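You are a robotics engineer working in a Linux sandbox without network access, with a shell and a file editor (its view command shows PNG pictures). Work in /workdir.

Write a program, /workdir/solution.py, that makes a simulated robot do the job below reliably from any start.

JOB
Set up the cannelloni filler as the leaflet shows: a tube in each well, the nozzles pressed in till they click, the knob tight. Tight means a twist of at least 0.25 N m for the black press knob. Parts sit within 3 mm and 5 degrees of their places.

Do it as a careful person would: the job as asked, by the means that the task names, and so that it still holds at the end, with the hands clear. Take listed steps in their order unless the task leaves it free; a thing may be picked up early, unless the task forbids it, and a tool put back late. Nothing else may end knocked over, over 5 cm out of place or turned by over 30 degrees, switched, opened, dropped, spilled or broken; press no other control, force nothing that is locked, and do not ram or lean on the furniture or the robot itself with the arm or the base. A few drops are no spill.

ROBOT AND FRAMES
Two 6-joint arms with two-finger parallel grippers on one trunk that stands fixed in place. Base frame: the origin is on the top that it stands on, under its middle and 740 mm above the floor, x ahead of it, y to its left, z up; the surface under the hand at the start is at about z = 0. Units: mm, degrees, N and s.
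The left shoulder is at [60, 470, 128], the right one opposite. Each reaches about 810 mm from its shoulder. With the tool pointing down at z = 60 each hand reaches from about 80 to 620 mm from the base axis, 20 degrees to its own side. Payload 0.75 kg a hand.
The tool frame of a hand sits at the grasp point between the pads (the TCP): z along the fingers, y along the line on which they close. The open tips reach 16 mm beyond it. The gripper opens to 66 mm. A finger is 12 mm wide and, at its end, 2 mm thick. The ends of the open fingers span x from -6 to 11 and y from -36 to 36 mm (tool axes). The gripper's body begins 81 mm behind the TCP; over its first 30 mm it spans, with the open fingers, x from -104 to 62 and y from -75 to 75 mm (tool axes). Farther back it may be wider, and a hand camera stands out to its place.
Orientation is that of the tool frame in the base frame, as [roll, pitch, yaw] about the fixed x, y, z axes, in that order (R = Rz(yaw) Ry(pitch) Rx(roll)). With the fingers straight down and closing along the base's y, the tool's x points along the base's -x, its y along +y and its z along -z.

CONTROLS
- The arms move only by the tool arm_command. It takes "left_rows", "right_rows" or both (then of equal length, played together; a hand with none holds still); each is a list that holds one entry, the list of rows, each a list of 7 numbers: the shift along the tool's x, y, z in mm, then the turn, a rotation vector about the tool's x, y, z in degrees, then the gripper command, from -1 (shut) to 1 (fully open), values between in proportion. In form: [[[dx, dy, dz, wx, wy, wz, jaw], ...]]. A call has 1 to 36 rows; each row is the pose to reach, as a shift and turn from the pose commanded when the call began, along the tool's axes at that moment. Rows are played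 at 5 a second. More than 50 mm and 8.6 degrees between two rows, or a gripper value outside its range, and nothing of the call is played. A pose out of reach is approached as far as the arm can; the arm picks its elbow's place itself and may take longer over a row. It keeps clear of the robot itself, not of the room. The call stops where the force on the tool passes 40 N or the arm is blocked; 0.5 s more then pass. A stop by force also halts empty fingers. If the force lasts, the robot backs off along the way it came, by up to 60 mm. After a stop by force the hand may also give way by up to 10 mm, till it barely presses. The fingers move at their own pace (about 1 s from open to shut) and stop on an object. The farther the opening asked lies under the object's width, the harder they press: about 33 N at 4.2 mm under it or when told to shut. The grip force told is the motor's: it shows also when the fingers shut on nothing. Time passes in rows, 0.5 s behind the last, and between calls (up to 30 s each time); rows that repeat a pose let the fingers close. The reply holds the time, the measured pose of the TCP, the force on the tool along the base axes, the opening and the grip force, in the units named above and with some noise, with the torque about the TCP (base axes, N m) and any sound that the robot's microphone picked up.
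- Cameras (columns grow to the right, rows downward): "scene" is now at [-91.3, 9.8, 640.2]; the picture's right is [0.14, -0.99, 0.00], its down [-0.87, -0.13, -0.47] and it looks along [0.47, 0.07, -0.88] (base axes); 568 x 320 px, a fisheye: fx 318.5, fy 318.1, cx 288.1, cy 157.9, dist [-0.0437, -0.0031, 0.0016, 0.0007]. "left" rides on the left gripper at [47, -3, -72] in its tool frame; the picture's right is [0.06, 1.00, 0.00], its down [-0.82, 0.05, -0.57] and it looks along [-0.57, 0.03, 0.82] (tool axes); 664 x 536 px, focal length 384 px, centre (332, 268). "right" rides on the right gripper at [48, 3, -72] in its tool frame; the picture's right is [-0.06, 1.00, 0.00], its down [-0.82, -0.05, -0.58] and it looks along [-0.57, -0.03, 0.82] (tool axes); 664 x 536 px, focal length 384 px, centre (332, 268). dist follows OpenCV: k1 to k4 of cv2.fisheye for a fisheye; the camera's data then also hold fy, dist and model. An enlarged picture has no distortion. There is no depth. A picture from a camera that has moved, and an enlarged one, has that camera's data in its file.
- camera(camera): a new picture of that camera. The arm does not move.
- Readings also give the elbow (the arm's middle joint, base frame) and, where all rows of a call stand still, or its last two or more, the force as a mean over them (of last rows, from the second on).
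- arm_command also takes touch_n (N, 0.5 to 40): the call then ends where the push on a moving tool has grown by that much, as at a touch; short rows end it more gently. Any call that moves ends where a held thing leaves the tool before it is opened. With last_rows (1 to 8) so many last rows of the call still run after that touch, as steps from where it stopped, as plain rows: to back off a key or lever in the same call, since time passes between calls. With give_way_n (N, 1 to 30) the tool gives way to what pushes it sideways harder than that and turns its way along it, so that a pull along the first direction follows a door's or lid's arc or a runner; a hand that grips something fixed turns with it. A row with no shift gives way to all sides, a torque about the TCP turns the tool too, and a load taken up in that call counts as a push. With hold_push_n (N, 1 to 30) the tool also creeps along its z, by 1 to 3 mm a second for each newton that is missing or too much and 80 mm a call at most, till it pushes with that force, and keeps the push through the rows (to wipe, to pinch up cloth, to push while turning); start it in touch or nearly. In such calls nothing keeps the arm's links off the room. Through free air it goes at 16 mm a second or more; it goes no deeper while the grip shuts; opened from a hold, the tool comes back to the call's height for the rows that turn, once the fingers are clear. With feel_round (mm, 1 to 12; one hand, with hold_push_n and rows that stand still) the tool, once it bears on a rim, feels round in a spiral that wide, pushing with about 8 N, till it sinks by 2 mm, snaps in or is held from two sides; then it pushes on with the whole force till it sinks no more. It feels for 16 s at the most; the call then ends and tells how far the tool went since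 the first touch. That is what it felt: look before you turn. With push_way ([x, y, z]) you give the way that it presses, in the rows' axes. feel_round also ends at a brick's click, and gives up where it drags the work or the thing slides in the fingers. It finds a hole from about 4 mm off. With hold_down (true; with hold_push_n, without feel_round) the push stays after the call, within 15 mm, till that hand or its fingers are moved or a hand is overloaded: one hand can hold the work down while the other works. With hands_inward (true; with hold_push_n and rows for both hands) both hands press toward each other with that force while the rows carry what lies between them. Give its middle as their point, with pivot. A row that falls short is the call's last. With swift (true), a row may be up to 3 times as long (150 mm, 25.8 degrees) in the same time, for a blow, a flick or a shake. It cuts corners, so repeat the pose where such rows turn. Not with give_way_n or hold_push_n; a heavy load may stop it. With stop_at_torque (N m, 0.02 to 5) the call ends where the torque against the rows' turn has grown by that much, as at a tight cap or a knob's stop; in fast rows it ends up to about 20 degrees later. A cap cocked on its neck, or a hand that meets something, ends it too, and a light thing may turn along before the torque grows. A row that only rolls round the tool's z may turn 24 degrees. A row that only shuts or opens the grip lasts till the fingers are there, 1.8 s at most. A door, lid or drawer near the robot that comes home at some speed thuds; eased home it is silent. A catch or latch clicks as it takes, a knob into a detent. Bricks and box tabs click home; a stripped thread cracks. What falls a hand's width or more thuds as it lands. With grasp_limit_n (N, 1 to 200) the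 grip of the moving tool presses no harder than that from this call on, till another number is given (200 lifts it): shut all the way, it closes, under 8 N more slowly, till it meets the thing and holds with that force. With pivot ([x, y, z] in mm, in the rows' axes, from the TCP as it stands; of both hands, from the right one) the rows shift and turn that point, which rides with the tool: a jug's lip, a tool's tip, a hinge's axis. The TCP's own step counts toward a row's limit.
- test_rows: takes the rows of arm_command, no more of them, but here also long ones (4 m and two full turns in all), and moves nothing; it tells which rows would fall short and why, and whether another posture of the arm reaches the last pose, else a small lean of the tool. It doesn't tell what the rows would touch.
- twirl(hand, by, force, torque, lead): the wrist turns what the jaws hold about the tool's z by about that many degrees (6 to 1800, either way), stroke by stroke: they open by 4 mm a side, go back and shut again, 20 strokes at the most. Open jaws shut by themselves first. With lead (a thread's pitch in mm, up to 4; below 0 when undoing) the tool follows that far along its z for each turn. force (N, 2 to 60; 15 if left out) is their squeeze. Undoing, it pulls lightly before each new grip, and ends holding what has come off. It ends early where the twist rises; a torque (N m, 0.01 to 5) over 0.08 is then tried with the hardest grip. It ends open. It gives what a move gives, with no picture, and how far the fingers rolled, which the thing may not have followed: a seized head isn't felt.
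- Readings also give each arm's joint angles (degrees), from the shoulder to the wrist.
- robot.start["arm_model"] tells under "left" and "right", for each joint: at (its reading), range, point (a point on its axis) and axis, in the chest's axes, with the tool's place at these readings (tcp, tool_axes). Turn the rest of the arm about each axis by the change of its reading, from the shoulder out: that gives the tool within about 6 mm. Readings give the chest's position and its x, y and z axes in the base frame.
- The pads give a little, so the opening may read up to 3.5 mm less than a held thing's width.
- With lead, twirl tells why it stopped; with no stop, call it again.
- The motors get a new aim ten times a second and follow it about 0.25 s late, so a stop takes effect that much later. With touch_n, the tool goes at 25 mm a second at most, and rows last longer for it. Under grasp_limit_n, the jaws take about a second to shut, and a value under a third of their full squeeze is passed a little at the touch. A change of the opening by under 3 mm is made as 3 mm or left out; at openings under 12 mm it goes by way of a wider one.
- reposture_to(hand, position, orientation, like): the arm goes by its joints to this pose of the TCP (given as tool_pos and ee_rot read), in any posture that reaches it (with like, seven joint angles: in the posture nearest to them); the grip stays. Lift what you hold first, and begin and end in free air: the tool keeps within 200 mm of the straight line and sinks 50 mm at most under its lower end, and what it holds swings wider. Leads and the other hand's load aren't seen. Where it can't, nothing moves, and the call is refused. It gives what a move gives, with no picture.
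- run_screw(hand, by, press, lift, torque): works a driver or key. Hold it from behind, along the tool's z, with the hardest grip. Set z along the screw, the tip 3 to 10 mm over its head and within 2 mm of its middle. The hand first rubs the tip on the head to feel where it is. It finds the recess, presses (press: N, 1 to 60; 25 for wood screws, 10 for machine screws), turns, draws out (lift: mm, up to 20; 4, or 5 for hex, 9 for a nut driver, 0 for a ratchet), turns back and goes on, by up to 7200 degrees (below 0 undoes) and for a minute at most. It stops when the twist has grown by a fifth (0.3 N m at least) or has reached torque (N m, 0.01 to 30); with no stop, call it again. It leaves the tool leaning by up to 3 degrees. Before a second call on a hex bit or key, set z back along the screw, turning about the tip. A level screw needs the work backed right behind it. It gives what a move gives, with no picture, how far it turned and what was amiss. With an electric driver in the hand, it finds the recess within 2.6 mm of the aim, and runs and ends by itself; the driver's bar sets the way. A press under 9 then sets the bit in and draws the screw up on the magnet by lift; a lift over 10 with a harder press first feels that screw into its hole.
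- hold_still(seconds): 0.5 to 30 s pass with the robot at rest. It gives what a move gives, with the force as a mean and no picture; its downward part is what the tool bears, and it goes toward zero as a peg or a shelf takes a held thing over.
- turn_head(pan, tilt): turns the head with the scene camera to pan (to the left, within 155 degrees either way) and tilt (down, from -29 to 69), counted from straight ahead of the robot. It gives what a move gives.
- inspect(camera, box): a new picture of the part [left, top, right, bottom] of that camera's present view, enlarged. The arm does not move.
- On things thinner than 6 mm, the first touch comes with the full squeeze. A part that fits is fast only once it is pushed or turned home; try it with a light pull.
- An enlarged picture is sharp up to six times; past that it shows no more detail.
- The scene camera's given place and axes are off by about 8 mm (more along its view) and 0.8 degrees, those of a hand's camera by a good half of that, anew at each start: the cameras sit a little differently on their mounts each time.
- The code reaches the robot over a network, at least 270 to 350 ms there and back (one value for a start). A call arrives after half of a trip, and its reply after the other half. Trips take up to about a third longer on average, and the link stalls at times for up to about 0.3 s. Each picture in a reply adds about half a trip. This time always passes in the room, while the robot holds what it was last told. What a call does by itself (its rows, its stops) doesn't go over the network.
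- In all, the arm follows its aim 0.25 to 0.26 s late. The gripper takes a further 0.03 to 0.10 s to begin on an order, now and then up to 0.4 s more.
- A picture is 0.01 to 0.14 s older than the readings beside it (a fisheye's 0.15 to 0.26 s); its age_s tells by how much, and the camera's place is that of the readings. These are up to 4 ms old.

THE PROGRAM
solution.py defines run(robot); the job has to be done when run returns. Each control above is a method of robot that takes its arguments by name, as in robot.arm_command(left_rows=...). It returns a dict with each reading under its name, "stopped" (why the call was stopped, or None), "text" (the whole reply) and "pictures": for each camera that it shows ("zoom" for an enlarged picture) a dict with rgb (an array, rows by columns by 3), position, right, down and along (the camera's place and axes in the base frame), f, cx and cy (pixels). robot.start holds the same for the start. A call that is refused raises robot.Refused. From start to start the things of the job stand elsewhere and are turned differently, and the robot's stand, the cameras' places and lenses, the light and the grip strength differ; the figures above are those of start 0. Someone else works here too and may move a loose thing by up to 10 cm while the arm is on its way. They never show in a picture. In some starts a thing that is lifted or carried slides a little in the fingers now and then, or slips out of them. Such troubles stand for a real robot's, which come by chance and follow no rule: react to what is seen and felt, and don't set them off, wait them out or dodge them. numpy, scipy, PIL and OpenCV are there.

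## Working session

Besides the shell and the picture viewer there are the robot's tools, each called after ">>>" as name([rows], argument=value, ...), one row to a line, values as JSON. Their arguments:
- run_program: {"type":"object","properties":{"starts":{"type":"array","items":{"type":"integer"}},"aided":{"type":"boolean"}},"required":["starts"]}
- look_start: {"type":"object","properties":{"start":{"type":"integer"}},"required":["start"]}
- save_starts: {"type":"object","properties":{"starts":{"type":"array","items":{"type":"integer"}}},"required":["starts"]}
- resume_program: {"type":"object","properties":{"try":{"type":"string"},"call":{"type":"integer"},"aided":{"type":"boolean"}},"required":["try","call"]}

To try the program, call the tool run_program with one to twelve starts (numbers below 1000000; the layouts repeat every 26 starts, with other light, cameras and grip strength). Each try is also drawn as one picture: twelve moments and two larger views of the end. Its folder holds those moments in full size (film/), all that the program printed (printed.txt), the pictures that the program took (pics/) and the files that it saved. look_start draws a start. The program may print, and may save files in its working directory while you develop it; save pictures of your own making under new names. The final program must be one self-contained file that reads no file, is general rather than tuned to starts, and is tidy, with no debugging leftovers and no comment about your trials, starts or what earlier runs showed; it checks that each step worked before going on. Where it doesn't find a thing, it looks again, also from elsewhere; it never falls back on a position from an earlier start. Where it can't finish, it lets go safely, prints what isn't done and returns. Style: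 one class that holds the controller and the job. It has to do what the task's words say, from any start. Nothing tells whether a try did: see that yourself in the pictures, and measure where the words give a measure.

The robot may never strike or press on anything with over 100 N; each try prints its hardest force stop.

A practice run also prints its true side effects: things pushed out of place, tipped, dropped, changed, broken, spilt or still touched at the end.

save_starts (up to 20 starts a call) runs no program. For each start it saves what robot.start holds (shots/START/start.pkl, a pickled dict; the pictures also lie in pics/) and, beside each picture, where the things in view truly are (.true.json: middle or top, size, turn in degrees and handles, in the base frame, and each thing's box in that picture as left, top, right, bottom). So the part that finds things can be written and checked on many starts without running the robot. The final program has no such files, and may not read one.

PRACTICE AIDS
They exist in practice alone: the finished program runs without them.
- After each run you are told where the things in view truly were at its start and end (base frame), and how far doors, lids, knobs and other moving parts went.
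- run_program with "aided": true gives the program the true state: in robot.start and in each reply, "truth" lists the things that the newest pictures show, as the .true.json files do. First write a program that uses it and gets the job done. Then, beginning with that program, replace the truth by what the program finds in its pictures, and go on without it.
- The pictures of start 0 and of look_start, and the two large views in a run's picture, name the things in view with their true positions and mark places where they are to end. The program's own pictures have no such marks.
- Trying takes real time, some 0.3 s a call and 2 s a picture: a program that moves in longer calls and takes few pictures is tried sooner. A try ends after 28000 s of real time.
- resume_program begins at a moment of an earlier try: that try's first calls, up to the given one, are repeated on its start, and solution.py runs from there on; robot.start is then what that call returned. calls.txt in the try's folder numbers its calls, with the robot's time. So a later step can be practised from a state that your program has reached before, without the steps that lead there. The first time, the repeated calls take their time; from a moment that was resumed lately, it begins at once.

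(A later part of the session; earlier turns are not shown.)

```bash
cd /workdir && cat src/3_arm.py
```

```text
# ---- The job.

STEPS = ('tube', 'sleeve', 'disc', 'nozzle', 'barrel', 'piston', 'knob')
FIXTURES = ('base', 'leaflet', 'block')
LARGE_FIRST = ('disc', 'piston', 'barrel', 'tube', 'sleeve', 'nozzle', 'knob')

# height, aside: where the pads hold the part. width: its width there. slack: how much wider the
# fingers open for it. tilts: leans of the hand from the part's axis, the best first. force: of the grip.
# on: the part that its place is measured from. seat: the height of its foot in that place (the knob's:
# where its thread begins). entry: the height at which it meets what guides it there.
PARTS = {
    'tube': Record(height=76, aside=0, width=28, slack=16, tilts=(30, 22, 38, 45, 12, 55, -50), force=7,
                   on='base', seat=14, entry=WELL_TOP),
    'sleeve': Record(height=87, aside=0, width=28, slack=16, tilts=(45, 50, 40, 56), force=15,
                     on='base', seat=14, entry=ROD_TOP),
    'disc': Record(height=21, aside=0, width=32, slack=18, tilts=(30, 24, 35, 18, 42, -25, -35), force=200,
                   on='base', seat=110, entry=ROD_TOP),
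    'nozzle': Record(height=39, aside=0, width=24, slack=14, tilts=(33, 39, 45, 52, -52), force=200,
                     on='disc', seat=90, entry=118),
    'barrel': Record(height=42, aside=69, width=4.2, slack=22, tilts=(10, 0, 20, -10, 30), force=200,
                     on='disc', seat=118, entry=125),
    'piston': Record(height=31, aside=0, width=30, slack=18, tilts=(25, 18, 32, 10, 40, -20, -30), force=200,
                     on='base', seat=140, entry=ROD_TOP),
    'knob': Record(height=12, aside=0, width=40, slack=16, tilts=(18, 10, 26, 0, -15), force=200,
                   on='piston', seat=187, entry=ROD_TOP),
}
RELAY_TILTS = (77, 62, -77, -62, 90, -90, 45, 30, 15, 0, -15, 110, 130)
ALL_TILTS = tuple(range(-153, 160, 9))
AZIMUTHS = np.arange(0, 360, 10.0)

# The joints give by SAG (degrees per N m, and at no load) and stick within FRICTION of their aim.
SAG = np.array([[0, 0.16, 0, 0.84, 0, 0], [0, 0, 0.45, 0, 0, 0]])
FRICTION = np.array([[0, 0.07, 0, 0, 0, 0], [0.12, 0.24, 0.33, 0.18, 0.26, 0.2]])
COMPLIANCE = np.array([0.25, 0.27, 0.27, 0.7, 0.3, 4.0])  # degrees per N m of a push
PARKED = np.array([9.0, -5.0, 82.0, 0.0, 103.0, 9.0])
STANDOFF = 45.0
STROKE = 300.0  # of the wrist, in turning the knob
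KNOB_DOWN = 180.0  # the height of the knob's foot on the piston
KNOB_SQUEEZE = 12  # N while the knob runs freely, so that the fingers slip where it stops
KNOB_TWIST = 0.48  # N m as read, which leaves 0.25 N m well exceeded after the wrist's friction


def cheapest(plans):
    return min(filter(None, plans), key=lambda plan: plan.cost, default=None)


class Filler:
    """The controller of both arms, and the job that they do."""

    def __init__(self, robot):
        self.robot, self.reply = robot, robot.start
        self.arms = [Record(hand=hand, offset=np.zeros(6), stand=np.zeros(3), mount=CAMERA_MOUNT[hand], bias=np.zeros(6),
                            way=np.zeros(6), order=None, goal=None, known=False, opening=FULL_OPENING, held=None, grip=None)
                     for hand in SIDE]
        self.things = []
        self.base = self.first_base = None
        self.table = np.array([-60.0, 700.0, -700.0, 700.0])
        self.head_tilt, self.head_error = 62, np.eye(4)
        self.evidence = []
        self.lost = {}  # by kind, where a part was last known to be
        self.hunches = []  # where a missing part may have shown
        self.mirages = []  # where a part seemed to be and wasn't
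        self.snags = []  # poses in which an arm had a setback
        self.vain_searches = 0
        self.sounds = ''
        self.ready = self.tight = False
        for arm in self.arms:
            self.guess_order(arm)

    # ---- Where an arm is.

    def reading(self, arm):
        """The joint angles that the motors tell."""
        pose = shift(*self.reply[arm.hand + '_tool_pos'])
        pose[:3, :3] = Rotation.from_euler('xyz', self.reply[arm.hand + '_ee_rot'], degrees=True).as_matrix()
        return backward(arm.hand, pose)

    def joints(self, arm):
        return self.reading(arm) + arm.offset

    def tool(self, arm, q=None):
        return shift(*arm.stand) @ forward(arm.hand, self.joints(arm) if q is None else q)

    def solve(self, arm, tool, least=0.0):
        return backward(arm.hand, shift(*-arm.stand) @ tool, least)

    def width(self, arm):
        return self.reply[arm.hand + '_grip_width']

    # ---- Moving an arm.

    def order_for(self, arm, q, way):
        """The joint angles to ask for, so that soft, sticky joints that come that way end at q."""
        load = gravity_load(arm.hand, q)
        return q - arm.offset - SAG[0] * load - SAG[1] + way * (FRICTION[0] * abs(load) + FRICTION[1])

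    def guess_order(self, arm):
        """Takes up the commanded pose from the readings, when it isn't known."""
        arm.goal, arm.way, arm.bias, arm.known = self.joints(arm), np.zeros(6), np.zeros(6), False
        arm.order = self.order_for(arm, arm.goal, arm.way)

    def restate_order(self, arm):
        """Makes the commanded pose known again, with the elbow bent the usual way."""
        pose = forward(arm.hand, arm.order)
        angles = Rotation.from_matrix(pose[:3, :3]).as_euler('xyz', degrees=True)
        self.reply = self.robot.reposture_to(hand=arm.hand, position=pose[:3, 3].tolist(), orientation=angles.tolist(),
                                             like=np.insert(arm.order, 2, 0).tolist())
        arm.known = True

    def trim(self, arm):
        """Counts the next moves from where the arm has come to rest, not from where it was sent."""
        arm.goal = self.joints(arm)
        arm.bias = arm.order - self.order_for(arm, arm.goal, arm.way)

    def relax(self, arm):
        """Sets the order in the middle of the joints' friction, so that jolts leave the arm where it is."""
        arm.goal, arm.way, arm.bias = self.joints(arm), np.zeros(6), np.zeros(6)
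        self.send(arm, np.linspace(arm.order, self.order_for(arm, arm.goal, arm.way), 3)[1:])

    def send(self, arm, orders, **options):
        """Plays joint orders as rows. A stop that wasn't asked for, or a lost part, is a setback."""
        jaw = 2 * arm.opening / FULL_OPENING - 1
        orders = np.vstack([arm.order, orders])
        poses = forward(arm.hand, orders)
        steps = untwist(inverse(poses[:-1]) @ poses[1:])
        most = np.where(np.diff(orders[:, :5], axis=0).any(1), 8, 22)
        pieces = 1 + np.maximum(norm(steps[:, :3], axis=1) / 47, norm(steps[:, 3:], axis=1) / most).astype(int)
        orders = np.vstack([np.linspace(a, b, n + 1)[1:] for a, b, n in zip(orders, orders[1:], pieces)])
        for part in np.array_split(orders, 1 + (len(orders) - 1) // 36):
            steps = untwist(inverse(forward(arm.hand, arm.order)) @ forward(arm.hand, part)).round(4)
            rows = [step + [jaw] for step in steps.tolist()]
            self.reply = self.robot.arm_command(**{arm.hand + '_rows': [rows]}, **options)
            arm.order = part[-1]
            self.sounds += self.reply.get('heard') or ''
            if self.reply['stopped']:
                self.guess_order(arm)
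                if 'torque grew' in self.reply['stopped']:
                    return
                raise RuntimeError('the %s arm was stopped: %s' % (arm.hand, self.reply['stopped']))
            if 'out of reach' in self.reply['text']:
                self.guess_order(arm)
                raise RuntimeError('the %s arm does not reach so far' % arm.hand)
            if self.reply[arm.hand + '_joint angles'][3] < STRAIGHT - 2:
                self.restate_order(arm)
            if arm.held and not self.holds(arm, arm.held):
                raise RuntimeError('the %s slipped out' % arm.held.kind)

    def holds(self, arm, thing):
        width = PARTS[thing.kind].width
        return min(0.5 * width, width - 3.6) < self.width(arm) < width + 4

    def follow(self, arm, waypoints, pace, **options):
        """Goes through joint waypoints at about pace mm a row, starting and ending gently."""
        dense = through(np.vstack([arm.goal, waypoints]), 24 if len(np.atleast_2d(waypoints)) < 6 else 3)
        poses = forward(arm.hand, dense)
        steps = untwist(inverse(poses[:-1]) @ poses[1:])
        effort = np.max([norm(steps[:, :3], axis=1), 6 * norm(steps[:, 3:], axis=1), 4 * abs(np.diff(dense, axis=0)).max(1)], 0)
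        effort *= np.interp(dense[1:, 2], [24, 36], [max(pace / 14, 1), 1])
        effort = np.r_[0, np.cumsum(effort + 1e-9)]
        count = int(np.ceil(effort[-1] / pace)) + 2
        speeds = np.minimum(np.minimum(np.arange(1, count + 1) / 1.5, np.arange(count, 0, -1) / 2.5), 1)
        marks = np.cumsum(speeds) / speeds.sum() * effort[-1]
        path = np.stack([np.interp(marks, effort, joint) for joint in dense.T], -1)
        path = np.vstack([path] + [path[-1]] * (5 if path[-1, 2] < 45 else 0))  # nearly stretched, the arm settles slowly
        ways = []
        for q in path:
            arm.way = np.where(abs(q - arm.goal) > 1e-3, np.sign(q - arm.goal), arm.way)
            arm.goal = q
            ways.append(arm.way)
        self.send(arm, self.order_for(arm, path, np.array(ways)) + arm.bias, **options)

    def glide(self, arm, tool, pace=12.0, **options):
        """Moves the tool in a straight line."""
        start = self.tool(arm, arm.goal)
        path = self.solve(arm, start @ twist(np.linspace(0, 1, 9)[1:, None] * untwist(inverse(start) @ tool)), 17)
        self.follow(arm, np.clip(path - arm.offset, *(JOINT_RANGE + [-3, 3]).T) + arm.offset, pace, **options)

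    def slopes(self, arm, point, q):
        """A point of the tool frame, and how many mm a degree of each joint moves it."""
        places = apply(self.tool(arm, q + 0.01 * np.eye(7, 6, -1)), point)
        return places[0], (places[1:] - places[0]) / 0.01

    def nudge(self, arm, point, target, pace=4.0, **options):
        """Brings a point of the tool frame to the target with the wrist left still: it moves in jumps."""
        q = arm.goal.copy()
        for _ in range(3):
            place, slopes = self.slopes(arm, point, q)
            q[:3] += np.linalg.solve(slopes[:3].T, target - place).clip(-6, 6)
            q[2] = max(q[2], 16 + arm.offset[2])
        self.follow(arm, np.where(abs(q - arm.goal) > [0.02, 0.06, 0.03, 1, 1, 1], q, arm.goal), pace, **options)

    def wiggle(self, arm, point, size=3.5):
        """Takes a point of the tool frame to and fro on the level. It doesn't circle, which would turn the parts below."""
        phases = np.radians(np.arange(0, 361, 10))[:, None]
        path = np.tile(arm.goal, (len(phases), 1))
        path[:, :3] += size * np.sin([2, 3] * phases) @ inverse(self.slopes(arm, point, arm.goal)[1][:3])[:2]
        path[:, 2] = path[:, 2].clip(16 + arm.offset[2])
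        self.follow(arm, path, 2.5)

    def push(self, arm, point, force, rest):
        """Adds to the joint order of rest what makes a blocked point of the tool frame push with that force."""
        torque = np.degrees(self.slopes(arm, point, arm.goal)[1]) @ force / 1000
        self.send(arm, np.linspace(arm.order, rest + COMPLIANCE * torque, 5)[1:])

    def settle(self, arm, point, target, across, along):
        """Nudges a point of the tool frame until it is within about so many mm of the target, sideways and in height."""
        for step in range(12):
            self.trim(arm)
            error = target - apply(self.tool(arm), point)
            if norm(error[:2]) < across * 1.1 ** step and abs(error[Z]) < along + 0.15 * step:
                break
            self.nudge(arm, point, target - [0, 0, error[Z] * (abs(error[Z]) < along / 2)])

    def set_jaws(self, arm, opening, **options):
        arm.opening = opening
        self.send(arm, np.tile(arm.order, (3, 1)), **options)

    # ---- Keeping clear of things.

    def robot_parts(self, arms):
        """The (shape, pose) pairs of the robot's stand and of the given arms, which are parked."""
        parts = [(HEAD_POLE, np.eye(4))] + [(ARM_BASE, shift(*shoulder(hand)[:2])) for hand in SIDE]
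        for arm in arms:
            parts += zip(ARM_LINKS, links(arm.hand, PARKED + arm.offset))
        return parts

    def clearance(self, arm, q, opening, loaded=False):
        """For each set of joint angles: the least gap of the arm (and its load) to all else, and the hand's lowest point."""
        _, fore, _, tool = (shift(*arm.stand) @ link for link in links(arm.hand, q))
        balls = hand_balls(opening)
        count = len(balls)
        if loaded:
            skin = apply(inverse(arm.grip), arm.held.shape.skin)
            balls = np.vstack([balls, np.c_[skin, np.zeros(len(skin))]])
        points = np.concatenate([apply(tool, balls[:, :3]), apply(fore, [(0, 0, z) for z in range(60, 300, 40)])], 1)
        radii = np.r_[balls[:, 3], np.full(6, 36.0)]
        heights = points[..., Z] - radii
        walls = np.minimum(self.table[1] - points[..., X], np.minimum(points[..., Y] - self.table[2], self.table[3] + 60 - points[..., Y]))
        gap = np.minimum(heights, walls - radii).min(1).clip(None, 30)
        obstacles = [(thing.shape, thing.pose) for thing in self.things if thing is not arm.held]
        obstacles.append((SHOULDER_ZONE, shift(*shoulder(arm.hand)[:2])))
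        low, high = points.min(1) - 60, points.max(1) + 60
        for shape, pose in obstacles + self.robot_parts([other for other in self.arms if other is not arm]):
            skin = apply(pose, shape.skin)
            near = np.flatnonzero((gap > -5) & (low < skin.max(0)).all(1) & (high > skin.min(0)).all(1))
            outside = np.maximum(skin.min(0) - points[near], points[near] - skin.max(0)).max(2) - radii
            which, ball = np.nonzero(outside < gap[near, None])
            if len(which):
                np.minimum.at(gap, near[which], distance(shape, apply(inverse(pose), points[near[which], ball])) - radii[ball])
        return gap, heights[:, :count].min(1)

    def raised(self, arm, q, height):
        if not height:
            return q
        q = self.solve(arm, shift(z=height) @ self.tool(arm, q), 38)
        return np.clip(q - arm.offset, *JOINT_RANGE.T) + arm.offset

    def detours(self, arm, start, end):
        """Lists of joint waypoints between two postures: the plain ones first, then ever more roundabout ones."""
        dice = np.random.default_rng(0)

        def stray(q, spread):
            return self.raised(arm, q + spread * dice.normal(size=6) * [12, 8, 12, 15, 15, 25], spread * dice.uniform(40, 200))
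        lifts = sorted(((a, b) for a in (0, 35, 80, 140, 220) for b in (0, 35, 80, 140, 220)), key=sum)
        plain = [[self.raised(arm, start, a), self.raised(arm, end, b)] for a, b in lifts]
        yield from plain
        for a, b in plain * 3:
            yield [a, stray((a + b) / 2, 1), b]
            yield [a, stray((a + b) / 2, 1), stray(end, 0.4)]
            yield [stray(start, 0.4), stray((a + b) / 2, 1), b]

    def route(self, arm, end, opening):
        """Joint waypoints to the end that keep well clear of all things and above the loose ones."""
        start = arm.goal
        loose = [apply(thing.pose, thing.shape.skin)[:, Z].max() for thing in self.things
                 if thing.kind in PARTS and not thing.placed and thing is not arm.held]
        floor = max(loose + [45]) + 20
        end_gaps, end_heights = self.clearance(arm, np.array([start, end]), opening, bool(arm.held))
        best = (-np.inf, None)
        for vias in self.detours(arm, start, end):
            waypoints = np.array([start, *vias, end])
            path = through(waypoints, 16)
            gaps, heights = self.clearance(arm, path, opening, bool(arm.held))
            along = np.r_[0, np.cumsum(4 * norm(np.diff(path, axis=0), axis=1))]
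            from_ends = np.array([along, along[-1] - along])
            wanted = np.minimum((end_gaps[:, None] - 2 + 0.12 * from_ends).min(0), 22)
            above = np.minimum((end_heights[:, None] - 4 + 0.4 * from_ends).min(0), floor)
            spare = min((gaps - wanted).min(), 0.3 * (heights - above).min())
            if gaps.min() > min(end_gaps.min() - 2.5, 5) and spare > best[0]:
                best = (spare, waypoints[1:])
            if best[0] >= 0:
                break
        if best[1] is None:
            raise RuntimeError('no free way for the %s arm' % arm.hand)
        return best[1]

    def travel(self, arm, end, opening=None):
        """Takes an arm to the joint angles by a free way, after parking the other one."""
        for other in self.arms:
            if other is not arm:
                self.park(other)
        self.cross(arm, end, opening)

    def cross(self, arm, end, opening=None):
        arm.goal, arm.bias = self.joints(arm), np.zeros(6)
        waypoints = self.route(arm, end, self.width(arm) if arm.held else max(arm.opening, opening or 0))
        arm.opening = opening or arm.opening
        self.follow(arm, waypoints, 40.0)
        if not arm.known:
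            self.restate_order(arm)

    def parked(self, arm):
        return abs(self.reading(arm) - PARKED).max() < 3

    def park(self, arm):
        if not self.parked(arm):
            self.cross(arm, PARKED + arm.offset)
```

```bash
cd /workdir && cat src/4_see.py
```

```text
    # ---- Looking.

    def missing(self, kind):
        return SHAPES[kind].count - sum(thing.kind == kind for thing in self.things)

    def without(self, view, *left_out):
        """The view with all known things but these as what may hide something."""
        others = [(thing.shape, thing.pose) for thing in self.things if not any(thing is out for out in left_out)]
        return Record(**{**vars(view), 'blockers': view.blockers + others})

    def hand_view(self, arm):
        picture = self.robot.camera(camera=arm.hand)['pictures'][arm.hand]
        tool = self.tool(arm)
        if arm.held:
            arm.held.pose = tool @ inverse(arm.grip)
        others = [other for other in self.arms if other is not arm]
        return make_view(picture, tool @ arm.mount, [(fingers(self.width(arm)), tool)] + self.robot_parts(others))

    def head_views(self):
        """The whole table in three enlarged pictures of the head camera, with both arms out of the way."""
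        for arm in self.arms:
            self.park(arm)
        if abs(np.array(self.reply['head pan, tilt']) - [0, self.head_tilt]).max() > 1:
            self.reply = self.robot.turn_head(pan=0, tilt=self.head_tilt)
        views = []
        for left in (30, 154, 278):
            picture = self.robot.inspect(camera='scene', box=[left, 30, left + 260, 290])['pictures']['zoom']
            pose = shift(*picture['position'])
            pose[:3, :3] = np.c_[picture['right'], picture['down'], picture['along']]
            views.append(make_view(picture, self.head_error @ pose, self.robot_parts(self.arms)))
        return views

    def collides(self, shape, pose):
        """Whether a thing at the pose would stick in a wall or in another thing; off the table, in one of its kind."""
        skin = apply(pose, shape.skin)
        if skin[:, X].max() > self.table[1] + 15 or skin[:, Y].min() < self.table[2] - 15:
            return True
        others = [(thing.shape, thing.pose) for thing in self.things if thing.shape is shape or at_rest(shape, pose)]
        for other, where in others + self.robot_parts([]):
            between = inverse(where) @ pose
            if norm(apply(between, shape.centre) - other.centre) < shape.radius + other.radius:
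                inner, outer = (s.centre + 0.75 * (s.skin - s.centre) for s in (shape, other))
                if min(distance(other, apply(between, inner)).min(), distance(shape, apply(inverse(between), outer)).min()) < -0.5:
                    return True
                if norm(apply(between, shape.middle) - other.middle) < 18:
                    return True
        return False

    def on_table(self, view, kind, area):
        """Fits of a kind of thing as it is set out; a lost part may lie in any way, and has to show more plainly."""
        shape, lost = SHAPES[kind], kind in self.lost
        view.colours = {**view.colours, shape.colour: unexplained(view, shape)}
        if kind == 'leaflet':
            fits = [locate(view, shape, pose, about_middle(shape, pose), [7, 7, 3, 0.3, 0.3, 1.5], tries=1200)
                    for pose in sightings(view, shape, table_poses(view, shape, shape.rests, area, np.arange(-9, 10, 3)))]
        else:
            fits = [refine(view, shape, pose, about_middle(shape, pose), [4, 4, 0.5, 0.2, 0.2, 10], reaches=(5, 4, 3, 3, 2, 2))
                    for pose in sightings(view, shape, table_poses(view, shape, shape.rests[:None if lost else 1], area))]
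        for fit in fits:
            fit.quality = quality(view, shape, fit)
            fit.quality += 0.25 * (lost and fit.share > 0.7 and stands_free(view, shape, fit.pose))
            fit.sure = fit.quality > 0.55 or not lost
        return fits

    def seated(self, view, kind):
        """Fits of a lost part that has dropped into one of its places. As these are few, less quality will do."""
        anchor, slots = self.slots(kind)
        fits = [locate(view, SHAPES[kind], seat, seat, [1.5, 1.5, 3, 1.5, 1.5, 8], blur=1.5, tries=1200) for seat in anchor.pose @ slots]
        for fit in fits:
            fit.quality, fit.sure = quality(view, SHAPES[kind], fit) + 0.15, True
        return [fit for fit in fits if fit.share > 0.66]

    def perched(self, view, kind):
        """Fits of a lost part that lies on other things, near where it was lost."""
        shape = SHAPES[kind]
        view.colours = {**view.colours, shape.colour: unexplained(view, shape, twins=True)}
        poses = sightings(view, shape, perched_poses(view, shape, self.supports(), area_round(self.lost[kind], 180)))
        fits = [locate(view, shape, pose, about_middle(shape, pose), [3, 3, 4, 4, 4, 10], blur=1.5, tries=1200) for pose in poses]
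        for fit in fits:
            fit.quality, fit.sure = quality(view, shape, fit) - 0.05, False
        return [fit for fit in fits if fit.share > 0.66]

    def supports(self):
        return [(thing.shape, thing.pose) for thing in self.things if thing.kind != 'leaflet']

    def discover(self, views, kinds, area=None, witnesses=()):
        """Adds the missing things of these kinds that the views show. Doubtful ones have to show in a witness, too."""
        for kind in filter(self.missing, kinds):
            shape, fits = SHAPES[kind], []
            for view in views:
                fits += self.on_table(self.without(view), kind, self.table if area is None else area)
                if kind in self.lost and kind == self.to_do()[0]:
                    fits += self.seated(self.without(view), kind)
                if kind in self.lost and witnesses:
                    fits += self.perched(self.without(view), kind)
            for fit in sorted(fits, key=lambda fit: -fit.quality):
                thing, middle = Record(kind=kind, shape=shape, pose=fit.pose, placed=False), apply(fit.pose, shape.middle)
                mirage = len(views) > 1 and any(kind == what and norm(middle - where) < 20 for what, where in self.mirages)
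                if fit.quality < convincing(shape) or not self.missing(kind) or mirage or self.collides(shape, fit.pose):
                    continue
                if fit.sure or self.borne_out([view for view in witnesses if self.shown(view, thing) > 0.4], thing):
                    self.things.append(thing)
                else:
                    self.hunches.append(middle)

    def borne_out(self, views, thing):
        fits = (self.refit(view, thing, 3) for view in views)
        return any(fit.quality > convincing(thing.shape) and norm(fit.change[:2]) < 10 for fit in fits)

    def measure_table(self, views):
        """Takes the table's extent from its colour."""
        spots = grid([-60, 1000, -900, 900], 10).reshape(180, -1, 3)
        green = np.any([has_colour(view, 'green', spots) for view in views], 0)
        xs, ys = spots[0, green.sum(0) > 15, X], spots[green.sum(1) > 15, 0, Y]
        if len(xs) > 40 and len(ys) > 60:
            self.table = np.array([xs.min(), xs.max(), ys.min(), ys.max()])

    def refit(self, view, thing, spread):
        """Fits a loose thing, about spread mm from where it is thought to be."""
        view = self.without(view, thing)
        rise, lean = (1.0, 0.4) if at_rest(thing.shape, thing.pose) else (spread, spread)
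        fit = locate(view, thing.shape, thing.pose, about_middle(thing.shape, thing.pose),
                     [spread, spread, rise, lean, lean, 2 * spread], blur=spread / 3, tries=1200)
        fit.quality = quality(view, thing.shape, fit)
        return fit

    def shown(self, view, thing):
        """The share of a thing that the view should show."""
        return in_sight(self.without(view, thing), apply(thing.pose, thing.shape.marks)).mean()

    def survey(self, views=None):
        """Forgets the loose parts that are no longer where they were, and finds all that the head camera shows."""
        views = views or self.head_views()
        for thing in [thing for kind in STEPS for thing in self.loose(kind)]:
            telling = [view for view in views if self.shown(view, thing) > 0.6]
            if telling and not self.borne_out(telling, thing):
                self.forget(thing)
        self.hunches = []
        self.discover(views, LARGE_FIRST)
        return views

    def forget(self, thing):
        self.things = [other for other in self.things if other is not thing]
        self.lost[thing.kind] = apply(thing.pose, thing.shape.middle)

    def disbelieve(self, thing):
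        """Forgets a part that isn't where it seemed to be; the head camera alone won't do to find it there again."""
        self.forget(thing)
        self.mirages.append((thing.kind, self.lost[thing.kind]))

    def viewpoints(self, arm, point, ranges, gap):
        """Joint angles from which the hand camera has the point in the free upper part of its picture."""
        azimuth, tilt, lean, away = (v.ravel() for v in np.meshgrid(AZIMUTHS[::2], (5, 20, 35), (-20, 0, 20), ranges))
        tools = turn(Z, azimuth) @ turn(Y, 180 + tilt) @ turn(X, lean)
        seen = apply(tools @ arm.mount, [0, 0, 0]) + away[:, None] * ((tools @ arm.mount)[:, :3, :3] @ [0, -0.37, 0.93])
        q = self.solve(arm, shift(*(point - seen).T) @ tools)
        q = q[joint_margin(q - arm.offset) > 4]
        gaps, heights = self.clearance(arm, q, FULL_OPENING)
        return q[(gaps > gap) & (heights > 115)]

    def doubts(self, views):
        """Spots on the table and on the things, and how much each is worth a look after these views."""
        spots = grid(self.table, 15)
        spots[:, Z] = relief([(thing.shape, thing.pose) for thing in self.things if thing.kind != 'leaflet'],
                             self.table)(spots[:, X], spots[:, Y]).clip(0) + 10
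        for shape, pose in [(thing.shape, thing.pose) for thing in self.things] + self.robot_parts([]):
            spots = spots[distance(shape, apply(inverse(pose), spots)) > 8]
        spots = spots[(spots[:, X] > 0) & (np.min([norm(spots - shoulder(hand), axis=1) for hand in SIDE], 0) < 720)]
        doubt = np.where(np.any([in_sight(self.without(view), spots) for view in views], 0), 0.01, 1.0)
        doubt /= 1 + (norm(spots - self.base.pose[:3, 3], axis=1) / 200) ** 2
        for place in [self.lost[kind] for kind in filter(self.missing, self.lost)] + self.hunches[:3]:
            doubt += 0.5 / (1 + (norm((spots - place)[:, :2], axis=1) / 100) ** 4)
        return spots, doubt

    def search(self, views=None):
        """Looks for missing parts: with the head camera, then with the hands where that one can't see."""
        views = self.survey(views)
        spots, doubt = self.doubts(views)
        for _ in range(14):
            if not any(map(self.missing, STEPS)):
                return
            best = spots[np.argmax([doubt[norm(spots - spot, axis=1) < 70].sum() for spot in spots])]
            options = [(arm, q) for arm in self.arms for q in self.viewpoints(arm, best, (220, 300), 20)]
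            arm, q = max(options, key=lambda option: self.prospect(*option, spots, doubt), default=(None, None))
            if arm and self.attempt(self.travel, arm, q, FULL_OPENING):
                view = self.hand_view(arm)
                self.discover([view], LARGE_FIRST, witnesses=views)
                views = views + [view]
                doubt[in_sight(self.without(view), spots)] *= 0.05
            doubt[norm(spots - best, axis=1) < 40] *= 0.2
        self.mirages = []
        for kind in filter(self.missing, STEPS):
            self.lost[kind] = self.base.pose[:3, 3]

    def prospect(self, arm, q, spots, doubt):
        """How much doubt about the spots a picture from these joint angles would settle."""
        tool = self.tool(arm, q)
        view = Record(pose=tool @ arm.mount, f=384, centre=np.array([332, 268]), rgb=np.empty((330, 664, 0)), blockers=[])
        likely = np.argsort(-doubt)[:120]
        return doubt[likely][in_sight(self.without(view), spots[likely])].sum()

    def loose(self, kind):
        return [thing for thing in self.things if thing.kind == kind and not thing.placed]

    # ---- Calibration.

    def note(self, arm, view, fit, of_base):
        """Keeps a measured pose of the base or of the fingers for the calibration."""
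        floor = np.diag(1 / np.square([0.4, 0.4, 0.5, 0.15, 0.15, 0.15]))
        values, vectors = np.linalg.eigh(floor - floor @ np.linalg.solve(floor + fit.information, floor))
        self.evidence.append(Record(arm=arm, reading=self.reading(arm), seen=inverse(view.pose) @ fit.pose, of_base=of_base,
                                    weight=(vectors * np.sqrt(values.clip(0))).T))

    def calibrate(self):
        """Fits the base's place and each arm's joint offsets, stand and camera mount to the evidence."""
        groups = [(arm, [e for e in self.evidence if e.arm is arm]) for arm in self.arms]
        groups = [(arm, group) for arm, group in groups if group]
        prior = np.r_[20, 20, 5, np.tile([1, 0.8, 0.8, 3, 3, 3, 1, 1, 1, 3, 2, 4.3, 0.4, 0.4, 0.4], 2)]
        first = self.first_base

        def adopt(x):
            self.base.pose = shift(*x[:2]) @ first @ turn(Z, x[2])
            for arm, values in zip(self.arms, x[3:].reshape(2, 15)):
                arm.offset, arm.stand, arm.mount = values[:6], values[6:9], CAMERA_MOUNT[arm.hand] @ twist(values[9:])

        def misfit(x):
            adopt(x)
            errors = []
            for arm, group in groups:
                base = inverse(self.tool(arm, np.array([e.reading for e in group]) + arm.offset)) @ self.base.pose
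                wanted = inverse(arm.mount) @ np.where([[[e.of_base]] for e in group], base, np.eye(4))
                gaps = untwist(inverse(np.array([e.seen for e in group])) @ wanted)
                errors.append((np.array([e.weight for e in group]) @ gaps[..., None])[..., 0])
            return np.vstack(errors)

        before = [arm.offset.copy() for arm in self.arms]
        x, trust = np.zeros(33), 1.0
        for _ in range(7 if groups else 0):
            errors = misfit(x)
            slopes = np.array([(trust * (misfit(x + 0.01 * unit) - errors)).ravel() / 0.01 for unit in np.eye(33)])
            x -= np.linalg.solve(slopes @ slopes.T + np.diag(prior ** -2), slopes @ (trust * errors).ravel() + x / prior ** 2)
            trust = (1 + (norm(misfit(x), axis=1, keepdims=True) / 6) ** 2) ** -0.5
        adopt(x)
        for arm, offset in zip(self.arms, before):
            arm.goal = arm.goal + arm.offset - offset

    def calibrate_arm(self, arm):
        """Looks at the base from several postures; the first pictures also show where the fingers are."""
        options = self.viewpoints(arm, apply(self.base.pose, [0, 0, 20]), (230, 300), 28)
        spread = options * [1, 1, 0.7, 1, 1.3, 0.5]
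        chosen = [np.argmin(norm(spread - spread.mean(0), axis=1))]
        while len(chosen) < 10:
            chosen.append(np.argmax(norm(spread[:, None] - spread[chosen], axis=2).min(1)))
        chosen[1:6] = sorted(chosen[1:6], key=lambda i: options[i, 5])
        good, finger_views = 0, 0
        for q in options[chosen]:
            self.travel(arm, q, FULL_OPENING)
            view = self.hand_view(arm)
            fit = locate(self.without(view, self.base), self.base.shape, self.base.pose, view.pose,
                         np.array([9, 9, 9, 3, 3, 5]) * (1 if good < 3 else 0.5), blur=4.0, tries=6000)
            if fit.share > 0.78 and fit.count > 150:
                self.note(arm, view, fit, True)
                good += 1
            if finger_views < 3:
                view.blockers = []
                fit = locate(view, fingers(self.width(arm)), self.tool(arm), view.pose, [3, 2, 4, 0.4, 0.4, 0.4], blur=0.8)
                if fit.share > 0.75:
                    self.note(arm, view, fit, False)
                    finger_views += 1
            self.calibrate()
            if good == 6:
                return
        if good < 4:
            raise RuntimeError('the %s camera does not make out the base' % arm.hand)

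    def prepare(self):
        """Gets the arms out of the way, finds everything on the table and calibrates arms and cameras."""
        for arm in self.arms:
            self.follow(arm, [arm.goal - [0, 18, 0, 0, 0, 0], PARKED], 42.0)
            self.restate_order(arm)
        for tilt in (62, 57, 65):
            self.things, self.head_tilt = [], tilt
            views = self.head_views()
            self.measure_table(views)
            self.discover(views, FIXTURES)
            if not any(map(self.missing, FIXTURES)):
                break
        if self.missing('base'):
            raise RuntimeError("the filler's base is not in sight")
        self.base = self.the('base')
        self.first_base = shift(*self.base.pose[:2, 3]) @ turn(Z, untwist(self.base.pose)[5])
        self.survey(views)
        for arm in self.arms:
            self.calibrate_arm(arm)
        fits = [locate(view, self.base.shape, self.base.pose, view.pose, [8, 8, 12, 0.8, 0.8, 0.8], blur=3.0) for view in views]
        self.head_error = self.base.pose @ inverse(max(fits, key=lambda fit: fit.merit).pose)
        for view in views:
            view.pose = self.head_error @ view.pose
        self.things, self.lost = [self.base], {}
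        self.measure_table(views)
        self.discover(views, FIXTURES)
        self.search(views)
        self.ready = True
```

```bash
cd /workdir && sed -n 1,330p src/5_job.py
```

```text
    # ---- Planning how to take a part and where to put it.

    def the(self, kind):
        return next(thing for thing in self.things if thing.kind == kind)

    def seats(self, kind):
        """The places of a kind of part, in the base's frame."""
        return [shift(x, y, PARTS[kind].seat) for x, y in (six(WELL_CIRCLE) if SHAPES[kind].count == 6 else [(0, 0)])]

    def slots(self, kind):
        """The thing that the kind of part is fitted to, and the free places in its frame."""
        anchor = self.the(PARTS[kind].on)
        places = shift(z=-PARTS[anchor.kind].seat if anchor.kind in PARTS else 0) @ self.seats(kind)
        taken = [thing.pose[:2, 3] for thing in self.things if thing.kind == kind and thing.placed]
        return anchor, [place for place in places if all(norm((anchor.pose @ place)[:2, 3] - spot) > 20 for spot in taken)]

    def on_filler(self, shape, pose):
        return norm((apply(pose, shape.middle) - self.base.pose[:3, 3])[:2]) < 100 and not at_rest(shape, pose)

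    def grips(self, kind, tilts, height=None):
        """Poses of the tool in the part's frame, by lean and by azimuth, and a cost for each lean."""
        part = PARTS[kind]
        sides = (1, -1) if part.aside else (1,)
        leans = [shift(0, side * part.aside, height or part.height) @ turn(Y, 180 + tilt) @ shift(*-PAD)
                 for tilt in tilts for side in sides]
        return turn(Z, AZIMUTHS) @ np.array(leans)[:, None], np.repeat(0.3 * np.arange(len(tilts)), len(sides))[:, None]

    def effort(self, arm, stages, opening, leeway):
        """A cost for going through the stages, each an array of tool poses: infinite where the arm can't."""
        q = self.solve(arm, np.array(stages))
        margin, dread = joint_margin(q - arm.offset).min(0), self.dread(arm, stages[0])
        room = np.where((margin > -leeway) & (dread < 2.2), 30.0, -np.inf)
        for stage in q:
            free = room > 2 - leeway
            if free.any():
                room[free] = np.minimum(room[free], self.clearance(arm, stage[free], opening)[0])
        cost = 10 / room.clip(2, 12) + 6 / (margin.clip(0) + 3) + (2 - room).clip(0) + (-margin).clip(0) + 3 * dread
        cost += 0.25 * (28 - q[0, ..., 2]).clip(0)  # nearly stretched, the arm overshoots
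        return np.where(room > 2 - leeway, cost, np.inf)

    def dread(self, arm, tools):
        """About how many setbacks the arm has had with its tool in such a pose."""
        count = np.zeros(tools.shape[:-2])
        for snag in [pose for which, pose in self.snags if which is arm]:
            alike = np.exp(((tools[..., :3, :3] * snag[:3, :3]).sum((-1, -2)) - 3) / 0.2)
            count += alike * (norm(tools[..., :2, 3] - snag[:2, 3], axis=-1) < 40)
        return count

    def pick_effort(self, arm, kind, tools, leeway=0.0):
        part = PARTS[kind]
        stages = [tools @ shift(z=-back) for back in (0, STANDOFF / 2, STANDOFF)] + [shift(z=25) @ tools]
        return self.effort(arm, stages, part.width + part.slack, leeway) + 6 * abs(tools[..., Z, Y])

    def place_effort(self, arm, kind, tools, leeway=0.0):
        part = PARTS[kind]
        heights = np.linspace(0, self.hover(kind), 2 + int(self.hover(kind) / 35))
        stages = [shift(z=height) @ tools for height in heights] + [tools @ shift(z=-28)]
        return self.effort(arm, stages, part.width + 9, leeway)

    def hover(self, kind):
        """How high over its seat a part is held for the last look."""
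        return (ROD_TOP + 10 if kind == 'barrel' else PARTS[kind].entry + 14) - PARTS[kind].seat

    def stances(self, kind, pose):
        """The poses that a part may be taken to have: some can go in with either end up."""
        return [pose, overturned(SHAPES[kind], pose)] if SHAPES[kind].reversible and tilt_of(pose) > 45 else [pose]

    def placements(self, kind):
        """For each arm and free place: the cost of each grip for putting the part there. Awkward places come first."""
        anchor, slots = self.slots(kind)
        grips, penalty = self.grips(kind, PARTS[kind].tilts)
        period = 6 if kind == 'disc' else 1
        options = []
        for slot in slots:
            costs = [self.place_effort(arm, kind, anchor.pose @ slot @ grips) + penalty for arm in self.arms]
            costs = [np.tile(cost.reshape(len(cost), -1, period).min(1), len(AZIMUTHS) // period) for cost in costs]
            ease = sum(np.isfinite(cost).any(1).sum() for cost in costs)
            options += [Record(arm=arm, slot=slot, cost=cost + 0.5 * ease) for arm, cost in zip(self.arms, costs)]
        return options

    def direct_plans(self, kind, pose, placements):
        """The ways to take a part at the pose straight to a place, each the best of its sort."""
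        grips = self.grips(kind, PARTS[kind].tilts)[0]
        plans = []
        for stance in self.stances(kind, pose):
            for arm in self.arms:
                wanted = [option for option in placements if option.arm is arm and np.isfinite(option.cost).any()]
                picks = self.pick_effort(arm, kind, stance @ grips) if wanted else None
                for option in wanted:
                    cost = picks + option.cost
                    best = np.unravel_index(cost.argmin(), cost.shape)
                    if np.isfinite(cost[best]):
                        plans.append(Record(cost=cost[best], arm=arm, stance=stance, grip=grips[best], leeway=0.0, slot=option.slot))
        return plans

    def free_spots(self, kind, thing):
        """Poses in which the part could be laid on the table, the roomiest within both arms' reach first."""
        shape = SHAPES[kind]
        spots = grid([110, 480, -390, 400], 30) + [0, 0, 5]
        others = [(other.shape, other.pose) for other in self.things if other is not thing] + self.robot_parts([])
        room = np.min([distance(other, apply(inverse(pose), spots)) for other, pose in others], 0) - norm(shape.skin[:, :2], axis=1).max()
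        merit = room.clip(None, 70) - 0.15 * np.max([norm(spots - shoulder(hand), axis=1) for hand in SIDE], 0)
        chosen = []
        for i in np.argsort(-merit):
            if room[i] > 25 and all(norm(spots[i] - spots[j]) > 55 for j in chosen):
                chosen.append(i)
        rest = shape.rests[0]
        if tilt_of(thing.pose) > 125:  # upside down, it first has to come onto its side
            rest = (100, -apply(resting(shape, (100, 0)), shape.skin)[:, Z].min())
        return [shift(*spots[i, :2]) @ resting(shape, rest, yaw) for i in chosen[:14] for yaw in range(0, 360, 45 if rest[0] else 360)]

    def relay_picks(self, thing, leeway=0.0):
        """The best grips for moving a part, for each arm and stance that has one. With leeway, any grip is tried."""
        kind = thing.kind
        grips, penalty = self.grips(kind, RELAY_TILTS if tilt_of(thing.pose) > 45 else PARTS[kind].tilts + (20, 0))
        if leeway:
            top = thing.shape.skin[:, Z].max()
            grips, penalty = np.vstack([self.grips(kind, ALL_TILTS, height)[0] for height in (None, top - 11, top / 2 + 1)]), 0
        picks = []
        for arm in self.arms:
            for stance in self.stances(kind, thing.pose):
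                cost = self.pick_effort(arm, kind, stance @ grips, leeway) + penalty / 3
                rows = np.isfinite(cost).any(1)
                picks += [Record(arm=arm, stance=stance, grips=grips[rows], cost=cost[rows], leeway=leeway)] * bool(rows.any())
        return picks

    def relay_plan(self, thing, picks, placements):
        """A way to lay the part where, and so that, it can then be taken straight to a place."""
        kind, home = thing.kind, thing.pose
        plans = []
        for spot in self.free_spots(kind, thing) if picks else []:
            thing.pose = spot
            onward = 0.0
            if at_rest(thing.shape, spot):
                onward = min((plan.cost for plan in self.direct_plans(kind, spot, placements)), default=np.inf)
            for pick in picks if np.isfinite(onward) else []:
                cost = pick.cost + self.pick_effort(pick.arm, kind, spot @ pick.grips).min(1, keepdims=True) + onward
                best = np.unravel_index(cost.argmin(), cost.shape)
                if np.isfinite(cost[best]):
                    plans.append(Record(cost=cost[best], arm=pick.arm, stance=pick.stance, grip=pick.grips[best],
                                        leeway=pick.leeway, thing=thing, slot=None, spot=spot))
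            if len(plans) >= 6:
                break
        thing.pose = home
        return cheapest(plans)

    def early_plan(self, kind):
        """A way to move a later part out of a corner that the growing filler would close."""
        present, plans = self.things, []
        for later in STEPS[STEPS.index(kind) + 1:]:
            built = [Record(kind=earlier, shape=SHAPES[earlier], pose=self.base.pose @ seat, placed=True)
                     for earlier in STEPS[:STEPS.index(later)] for seat in self.seats(earlier)]
            for thing in self.loose(later):
                near = norm(thing.pose[:2, 3] - self.base.pose[:2, 3]) < 190 + thing.shape.radius
                picks = self.relay_picks(thing) if near else []
                if picks:
                    self.things = built + present
                    now, then = (min((pick.cost.min() for pick in some), default=np.inf) for some in (picks, self.relay_picks(thing)))
                    if then > now + 2.5:
                        plans.append(self.relay_plan(thing, picks, self.placements(later)))
                    self.things = present
        return cheapest(plans)

    def plan(self, kind):
        """The best way to get on with a kind of part: straight to a place, else by way of the table, else with less room."""
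        placements, loose = self.placements(kind), self.loose(kind)
        loose = [thing for thing in loose if self.on_filler(thing.shape, thing.pose)] or loose
        plan = cheapest(Record(thing=thing, **vars(plan)) for thing in loose for plan in self.direct_plans(kind, thing.pose, placements))
        for leeway in (0, 0.5, 2.5, 5):
            plan = plan or cheapest(self.relay_plan(thing, self.relay_picks(thing, leeway), placements) for thing in loose)
        return plan

    # ---- Taking a part.

    def look_round(self, arm, thing):
        """Measures a part and its neighbours from close by."""
        view = self.hand_view(arm)
        middle = apply(thing.pose, thing.shape.middle)
        fit = self.refit(view, thing, 5)
        if thing.kind == 'knob':  # from afar it looks the same with either side up
            thing.pose = overturned(thing.shape, thing.pose)
            fit = max(fit, self.refit(view, thing, 5), key=lambda fit: fit.merit)
        if fit.share < 0.62 or fit.count < 35:
            self.disbelieve(thing)
            self.discover([view], [thing.kind], area_round(middle, 120))
            raise RuntimeError('the %s is not where it was' % thing.kind)
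        thing.pose = fit.pose
        for other in [other for kind in STEPS for other in self.loose(kind) if other is not thing]:
            if norm(other.pose[:3, 3] - middle) < 160 + other.shape.radius and self.shown(view, other) > 0.7:
                fit = self.refit(view, other, 4)
                if fit.share > 0.75 and fit.count > 40:
                    other.pose = fit.pose

    def pick(self, plan):
        arm, thing, part = plan.arm, plan.thing, PARTS[plan.thing.kind]
        self.travel(arm, self.solve(arm, plan.stance @ plan.grip @ shift(z=-STANDOFF)), part.width + part.slack)
        believed = thing.pose
        self.look_round(arm, thing)
        stance = thing.pose @ inverse(believed) @ plan.stance
        if tilt_of(stance) < 45 and thing.kind != 'disc':
            stance = stance @ turn(Z, -untwist(inverse(plan.stance) @ stance)[5])
        spins = np.array([0, -4, 4, -8, 8, -14, 14, -20, 20] if thing.kind != 'disc' else [0, -3, 3])
        grips = turn(Z, spins) @ plan.grip
        cost = self.pick_effort(arm, thing.kind, stance @ grips, plan.leeway + 1.5) + 0.03 * abs(spins)
        if not np.isfinite(cost.min()):
            return False
        grip = grips[cost.argmin()]
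        tool = stance @ grip
        self.trim(arm)
        if norm(apply(inverse(tool) @ self.tool(arm), PAD)[:2] - PAD[:2]) > 25:
            self.cross(arm, self.solve(arm, tool @ shift(z=-STANDOFF)))
        self.glide(arm, tool @ shift(z=-26))
        self.trim(arm)
        self.glide(arm, tool, 8.0)
        if norm(apply(self.tool(arm), PAD) - apply(tool, PAD)) > 7:
            raise RuntimeError('something is in the way of the fingers')
        self.settle(arm, PAD, apply(tool, PAD), *((0.9, 1.3) if arm.goal[2] > 56 else (1.4, 1.7)))
        self.set_jaws(arm, 0.0, grasp_limit_n=part.force)
        if not self.holds(arm, thing):
            if not at_rest(thing.shape, thing.pose):
                self.back_off(arm)
                self.disbelieve(thing)
            raise RuntimeError('the fingers missed the %s' % thing.kind)
        arm.held, arm.grip = thing, inverse(stance) @ self.tool(arm)
        arm.grip = arm.grip @ shift(y=apply(inverse(arm.grip), apply(grip, PAD))[Y])
        self.lift(arm)
        self.measure_grip(arm, self.hand_view(arm))
        return True

    def lift(self, arm):
        """Raises the held part straight up, off the table or out of the filler."""
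        thing, height = arm.held, 25.0
        pose = self.tool(arm) @ inverse(arm.grip)
        if self.on_filler(thing.shape, pose):
            height = max(PARTS[thing.kind].seat + self.hover(thing.kind) - apply(pose, thing.shape.skin)[:, Z].min(), 3)
        self.glide(arm, shift(z=height) @ self.tool(arm, arm.goal), 8.0)

    # ---- Putting a part down.

    def measure_grip(self, arm, view):
        """Finds how the held part sits in the fingers."""
        thing, tool = arm.held, self.tool(arm)
        view, pads = self.without(view, thing), tool @ shift(*PAD)
        fit = refine(view, thing.shape, thing.pose, pads, [1.2, 0.5, 1.2, 0.5, 0.6, 0.5], reaches=(5, 4, 3, 3, 2, 2))
        for sigma, blur, tries in (([2.5, 0.7, 2.5, 1.5, 4, 1.5], 1.2, 2500), ([7, 1, 9, 4, 12, 4], 2.0, 8000)):
            if fit.share < 0.75:
                fit = max(fit, locate(view, thing.shape, thing.pose, pads, sigma, blur, tries), key=lambda fit: fit.share)
        if fit.share > 0.5:
            thing.pose, arm.grip = fit.pose, inverse(fit.pose) @ tool
        return fit.share > 0.5

    def measure_anchor(self, view, anchor):
        """The pose of a part of the filler as this arm in this posture sees it."""
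        if anchor.kind == 'disc':
            return self.measure_disc(view)
        view = self.without(view, anchor)
        if anchor is self.base:
            fit = refine(view, anchor.shape, anchor.pose, anchor.pose, [0.8, 0.8, 0.6, 0.15, 0.15, 0.2])
        else:
            fit = locate(view, anchor.shape, anchor.pose, anchor.pose, [1.2, 1.2, 0.8, 0.15, 0.15, 3], blur=1.5, tries=1200)
        return fit.pose if fit.share > 0.6 and fit.count > 40 else anchor.pose

    def measure_disc(self, view, rim=True):
        """As measure_anchor. The disc has play on its rod, so its turn is taken up for good."""
        disc, nozzles = self.the('disc'), [thing for thing in self.things if thing.kind == 'nozzle' and thing.placed]
        holes = apply(disc.pose, np.c_[six(WELL_CIRCLE), np.zeros(6)])
        shape = nozzle_disc([norm(holes - nozzle.pose[:3, 3], axis=1).argmin() for nozzle in nozzles], rim)
        fit = locate(self.without(view, disc, *nozzles), shape, disc.pose, disc.pose, [1.2, 1.2, 1, 0.2, 0.2, 3], blur=1.5, tries=1200)
        if fit.share < 0.6 or fit.count < 40:
            return disc.pose
        disc.pose = disc.pose @ turn(Z, fit.change[5])
        return fit.pose

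    def skew(self, disc):
        """By how much a pose of the disc is turned from where its holes lie over the wells."""
        return (untwist(inverse(self.base.pose) @ disc)[5] + 30) % 60 - 30

    def put(self, arm, slot):
        """Fits the held part into its place."""
        thing = arm.held
        kind, part = thing.kind, PARTS[thing.kind]
        anchor, hover = self.slots(kind)[0], self.hover(kind)
        spins = turn(Z, np.arange(0, 360, 60 if kind == 'disc' else 5.0))
        slot = self.best_spin(arm, anchor.pose, slot @ spins)
        self.travel(arm, self.solve(arm, shift(z=hover) @ anchor.pose @ slot @ arm.grip, 17))
        self.sounds = ''
        for attempt in range(6):
            view = self.hand_view(arm)
            self.measure_grip(arm, view)
            seen = self.measure_anchor(view, anchor)
            seat = shift(*apply(turn(Z, 100 * attempt), [0.5 * attempt * (attempt > 1), 0, 0])) @ seen @ slot
            gate = shift(z=part.entry - part.seat + 5) @ seat
            self.trim(arm)
            self.glide(arm, gate @ arm.grip, 10.0)
            self.settle(arm, inverse(arm.grip)[:3, 3], gate[:3, 3], 0.7, 2.8)
            if kind == 'nozzle':
                done = self.press(arm, seat, seen @ turn(Z, -self.skew(seen)) @ slot)
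            else:
                done = self.lower(arm, seat) and self.is_down(arm, seat)
            if done:
                break
            self.glide(arm, shift(z=hover) @ seat @ arm.grip, 10.0)
        else:
            raise RuntimeError('the %s does not go in' % kind)
        if kind == 'barrel':
            self.square(arm)
        self.let_go(arm)
        self.check(arm, thing, seen @ slot, anchor, slot)

    def best_spin(self, arm, frame, places):
        cost = self.place_effort(arm, arm.held.kind, frame @ places @ arm.grip, 5.0)
        if not np.isfinite(cost.min()):
            raise RuntimeError('the %s cannot be put in as it is held' % arm.held.kind)
        return places[cost.argmin()]

    def lower(self, arm, seat):
        """Lowers the held part from the gate to its seat, and tells whether it got there."""
        kind, part = arm.held.kind, PARTS[arm.held.kind]
        foot, depth = inverse(arm.grip)[:3, 3], part.entry - part.seat
        for k, height in enumerate(np.linspace(depth - 8, -1.5, 2 + int(depth / 45))):
            if k == 0 or depth < 20:
                self.nudge(arm, foot, seat[:3, 3] + [0, 0, height])
            else:
                self.glide(arm, shift(z=height) @ seat @ arm.grip, 6.0)
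            limit = seat[Z, 3] + height + (10 if k else 4.5)
            if kind == 'barrel' and k == 0 or part.entry == ROD_TOP and apply(self.tool(arm), foot)[Z] > limit:
                self.wiggle(arm, foot)
            if apply(self.tool(arm), foot)[Z] > limit:
                return False
```

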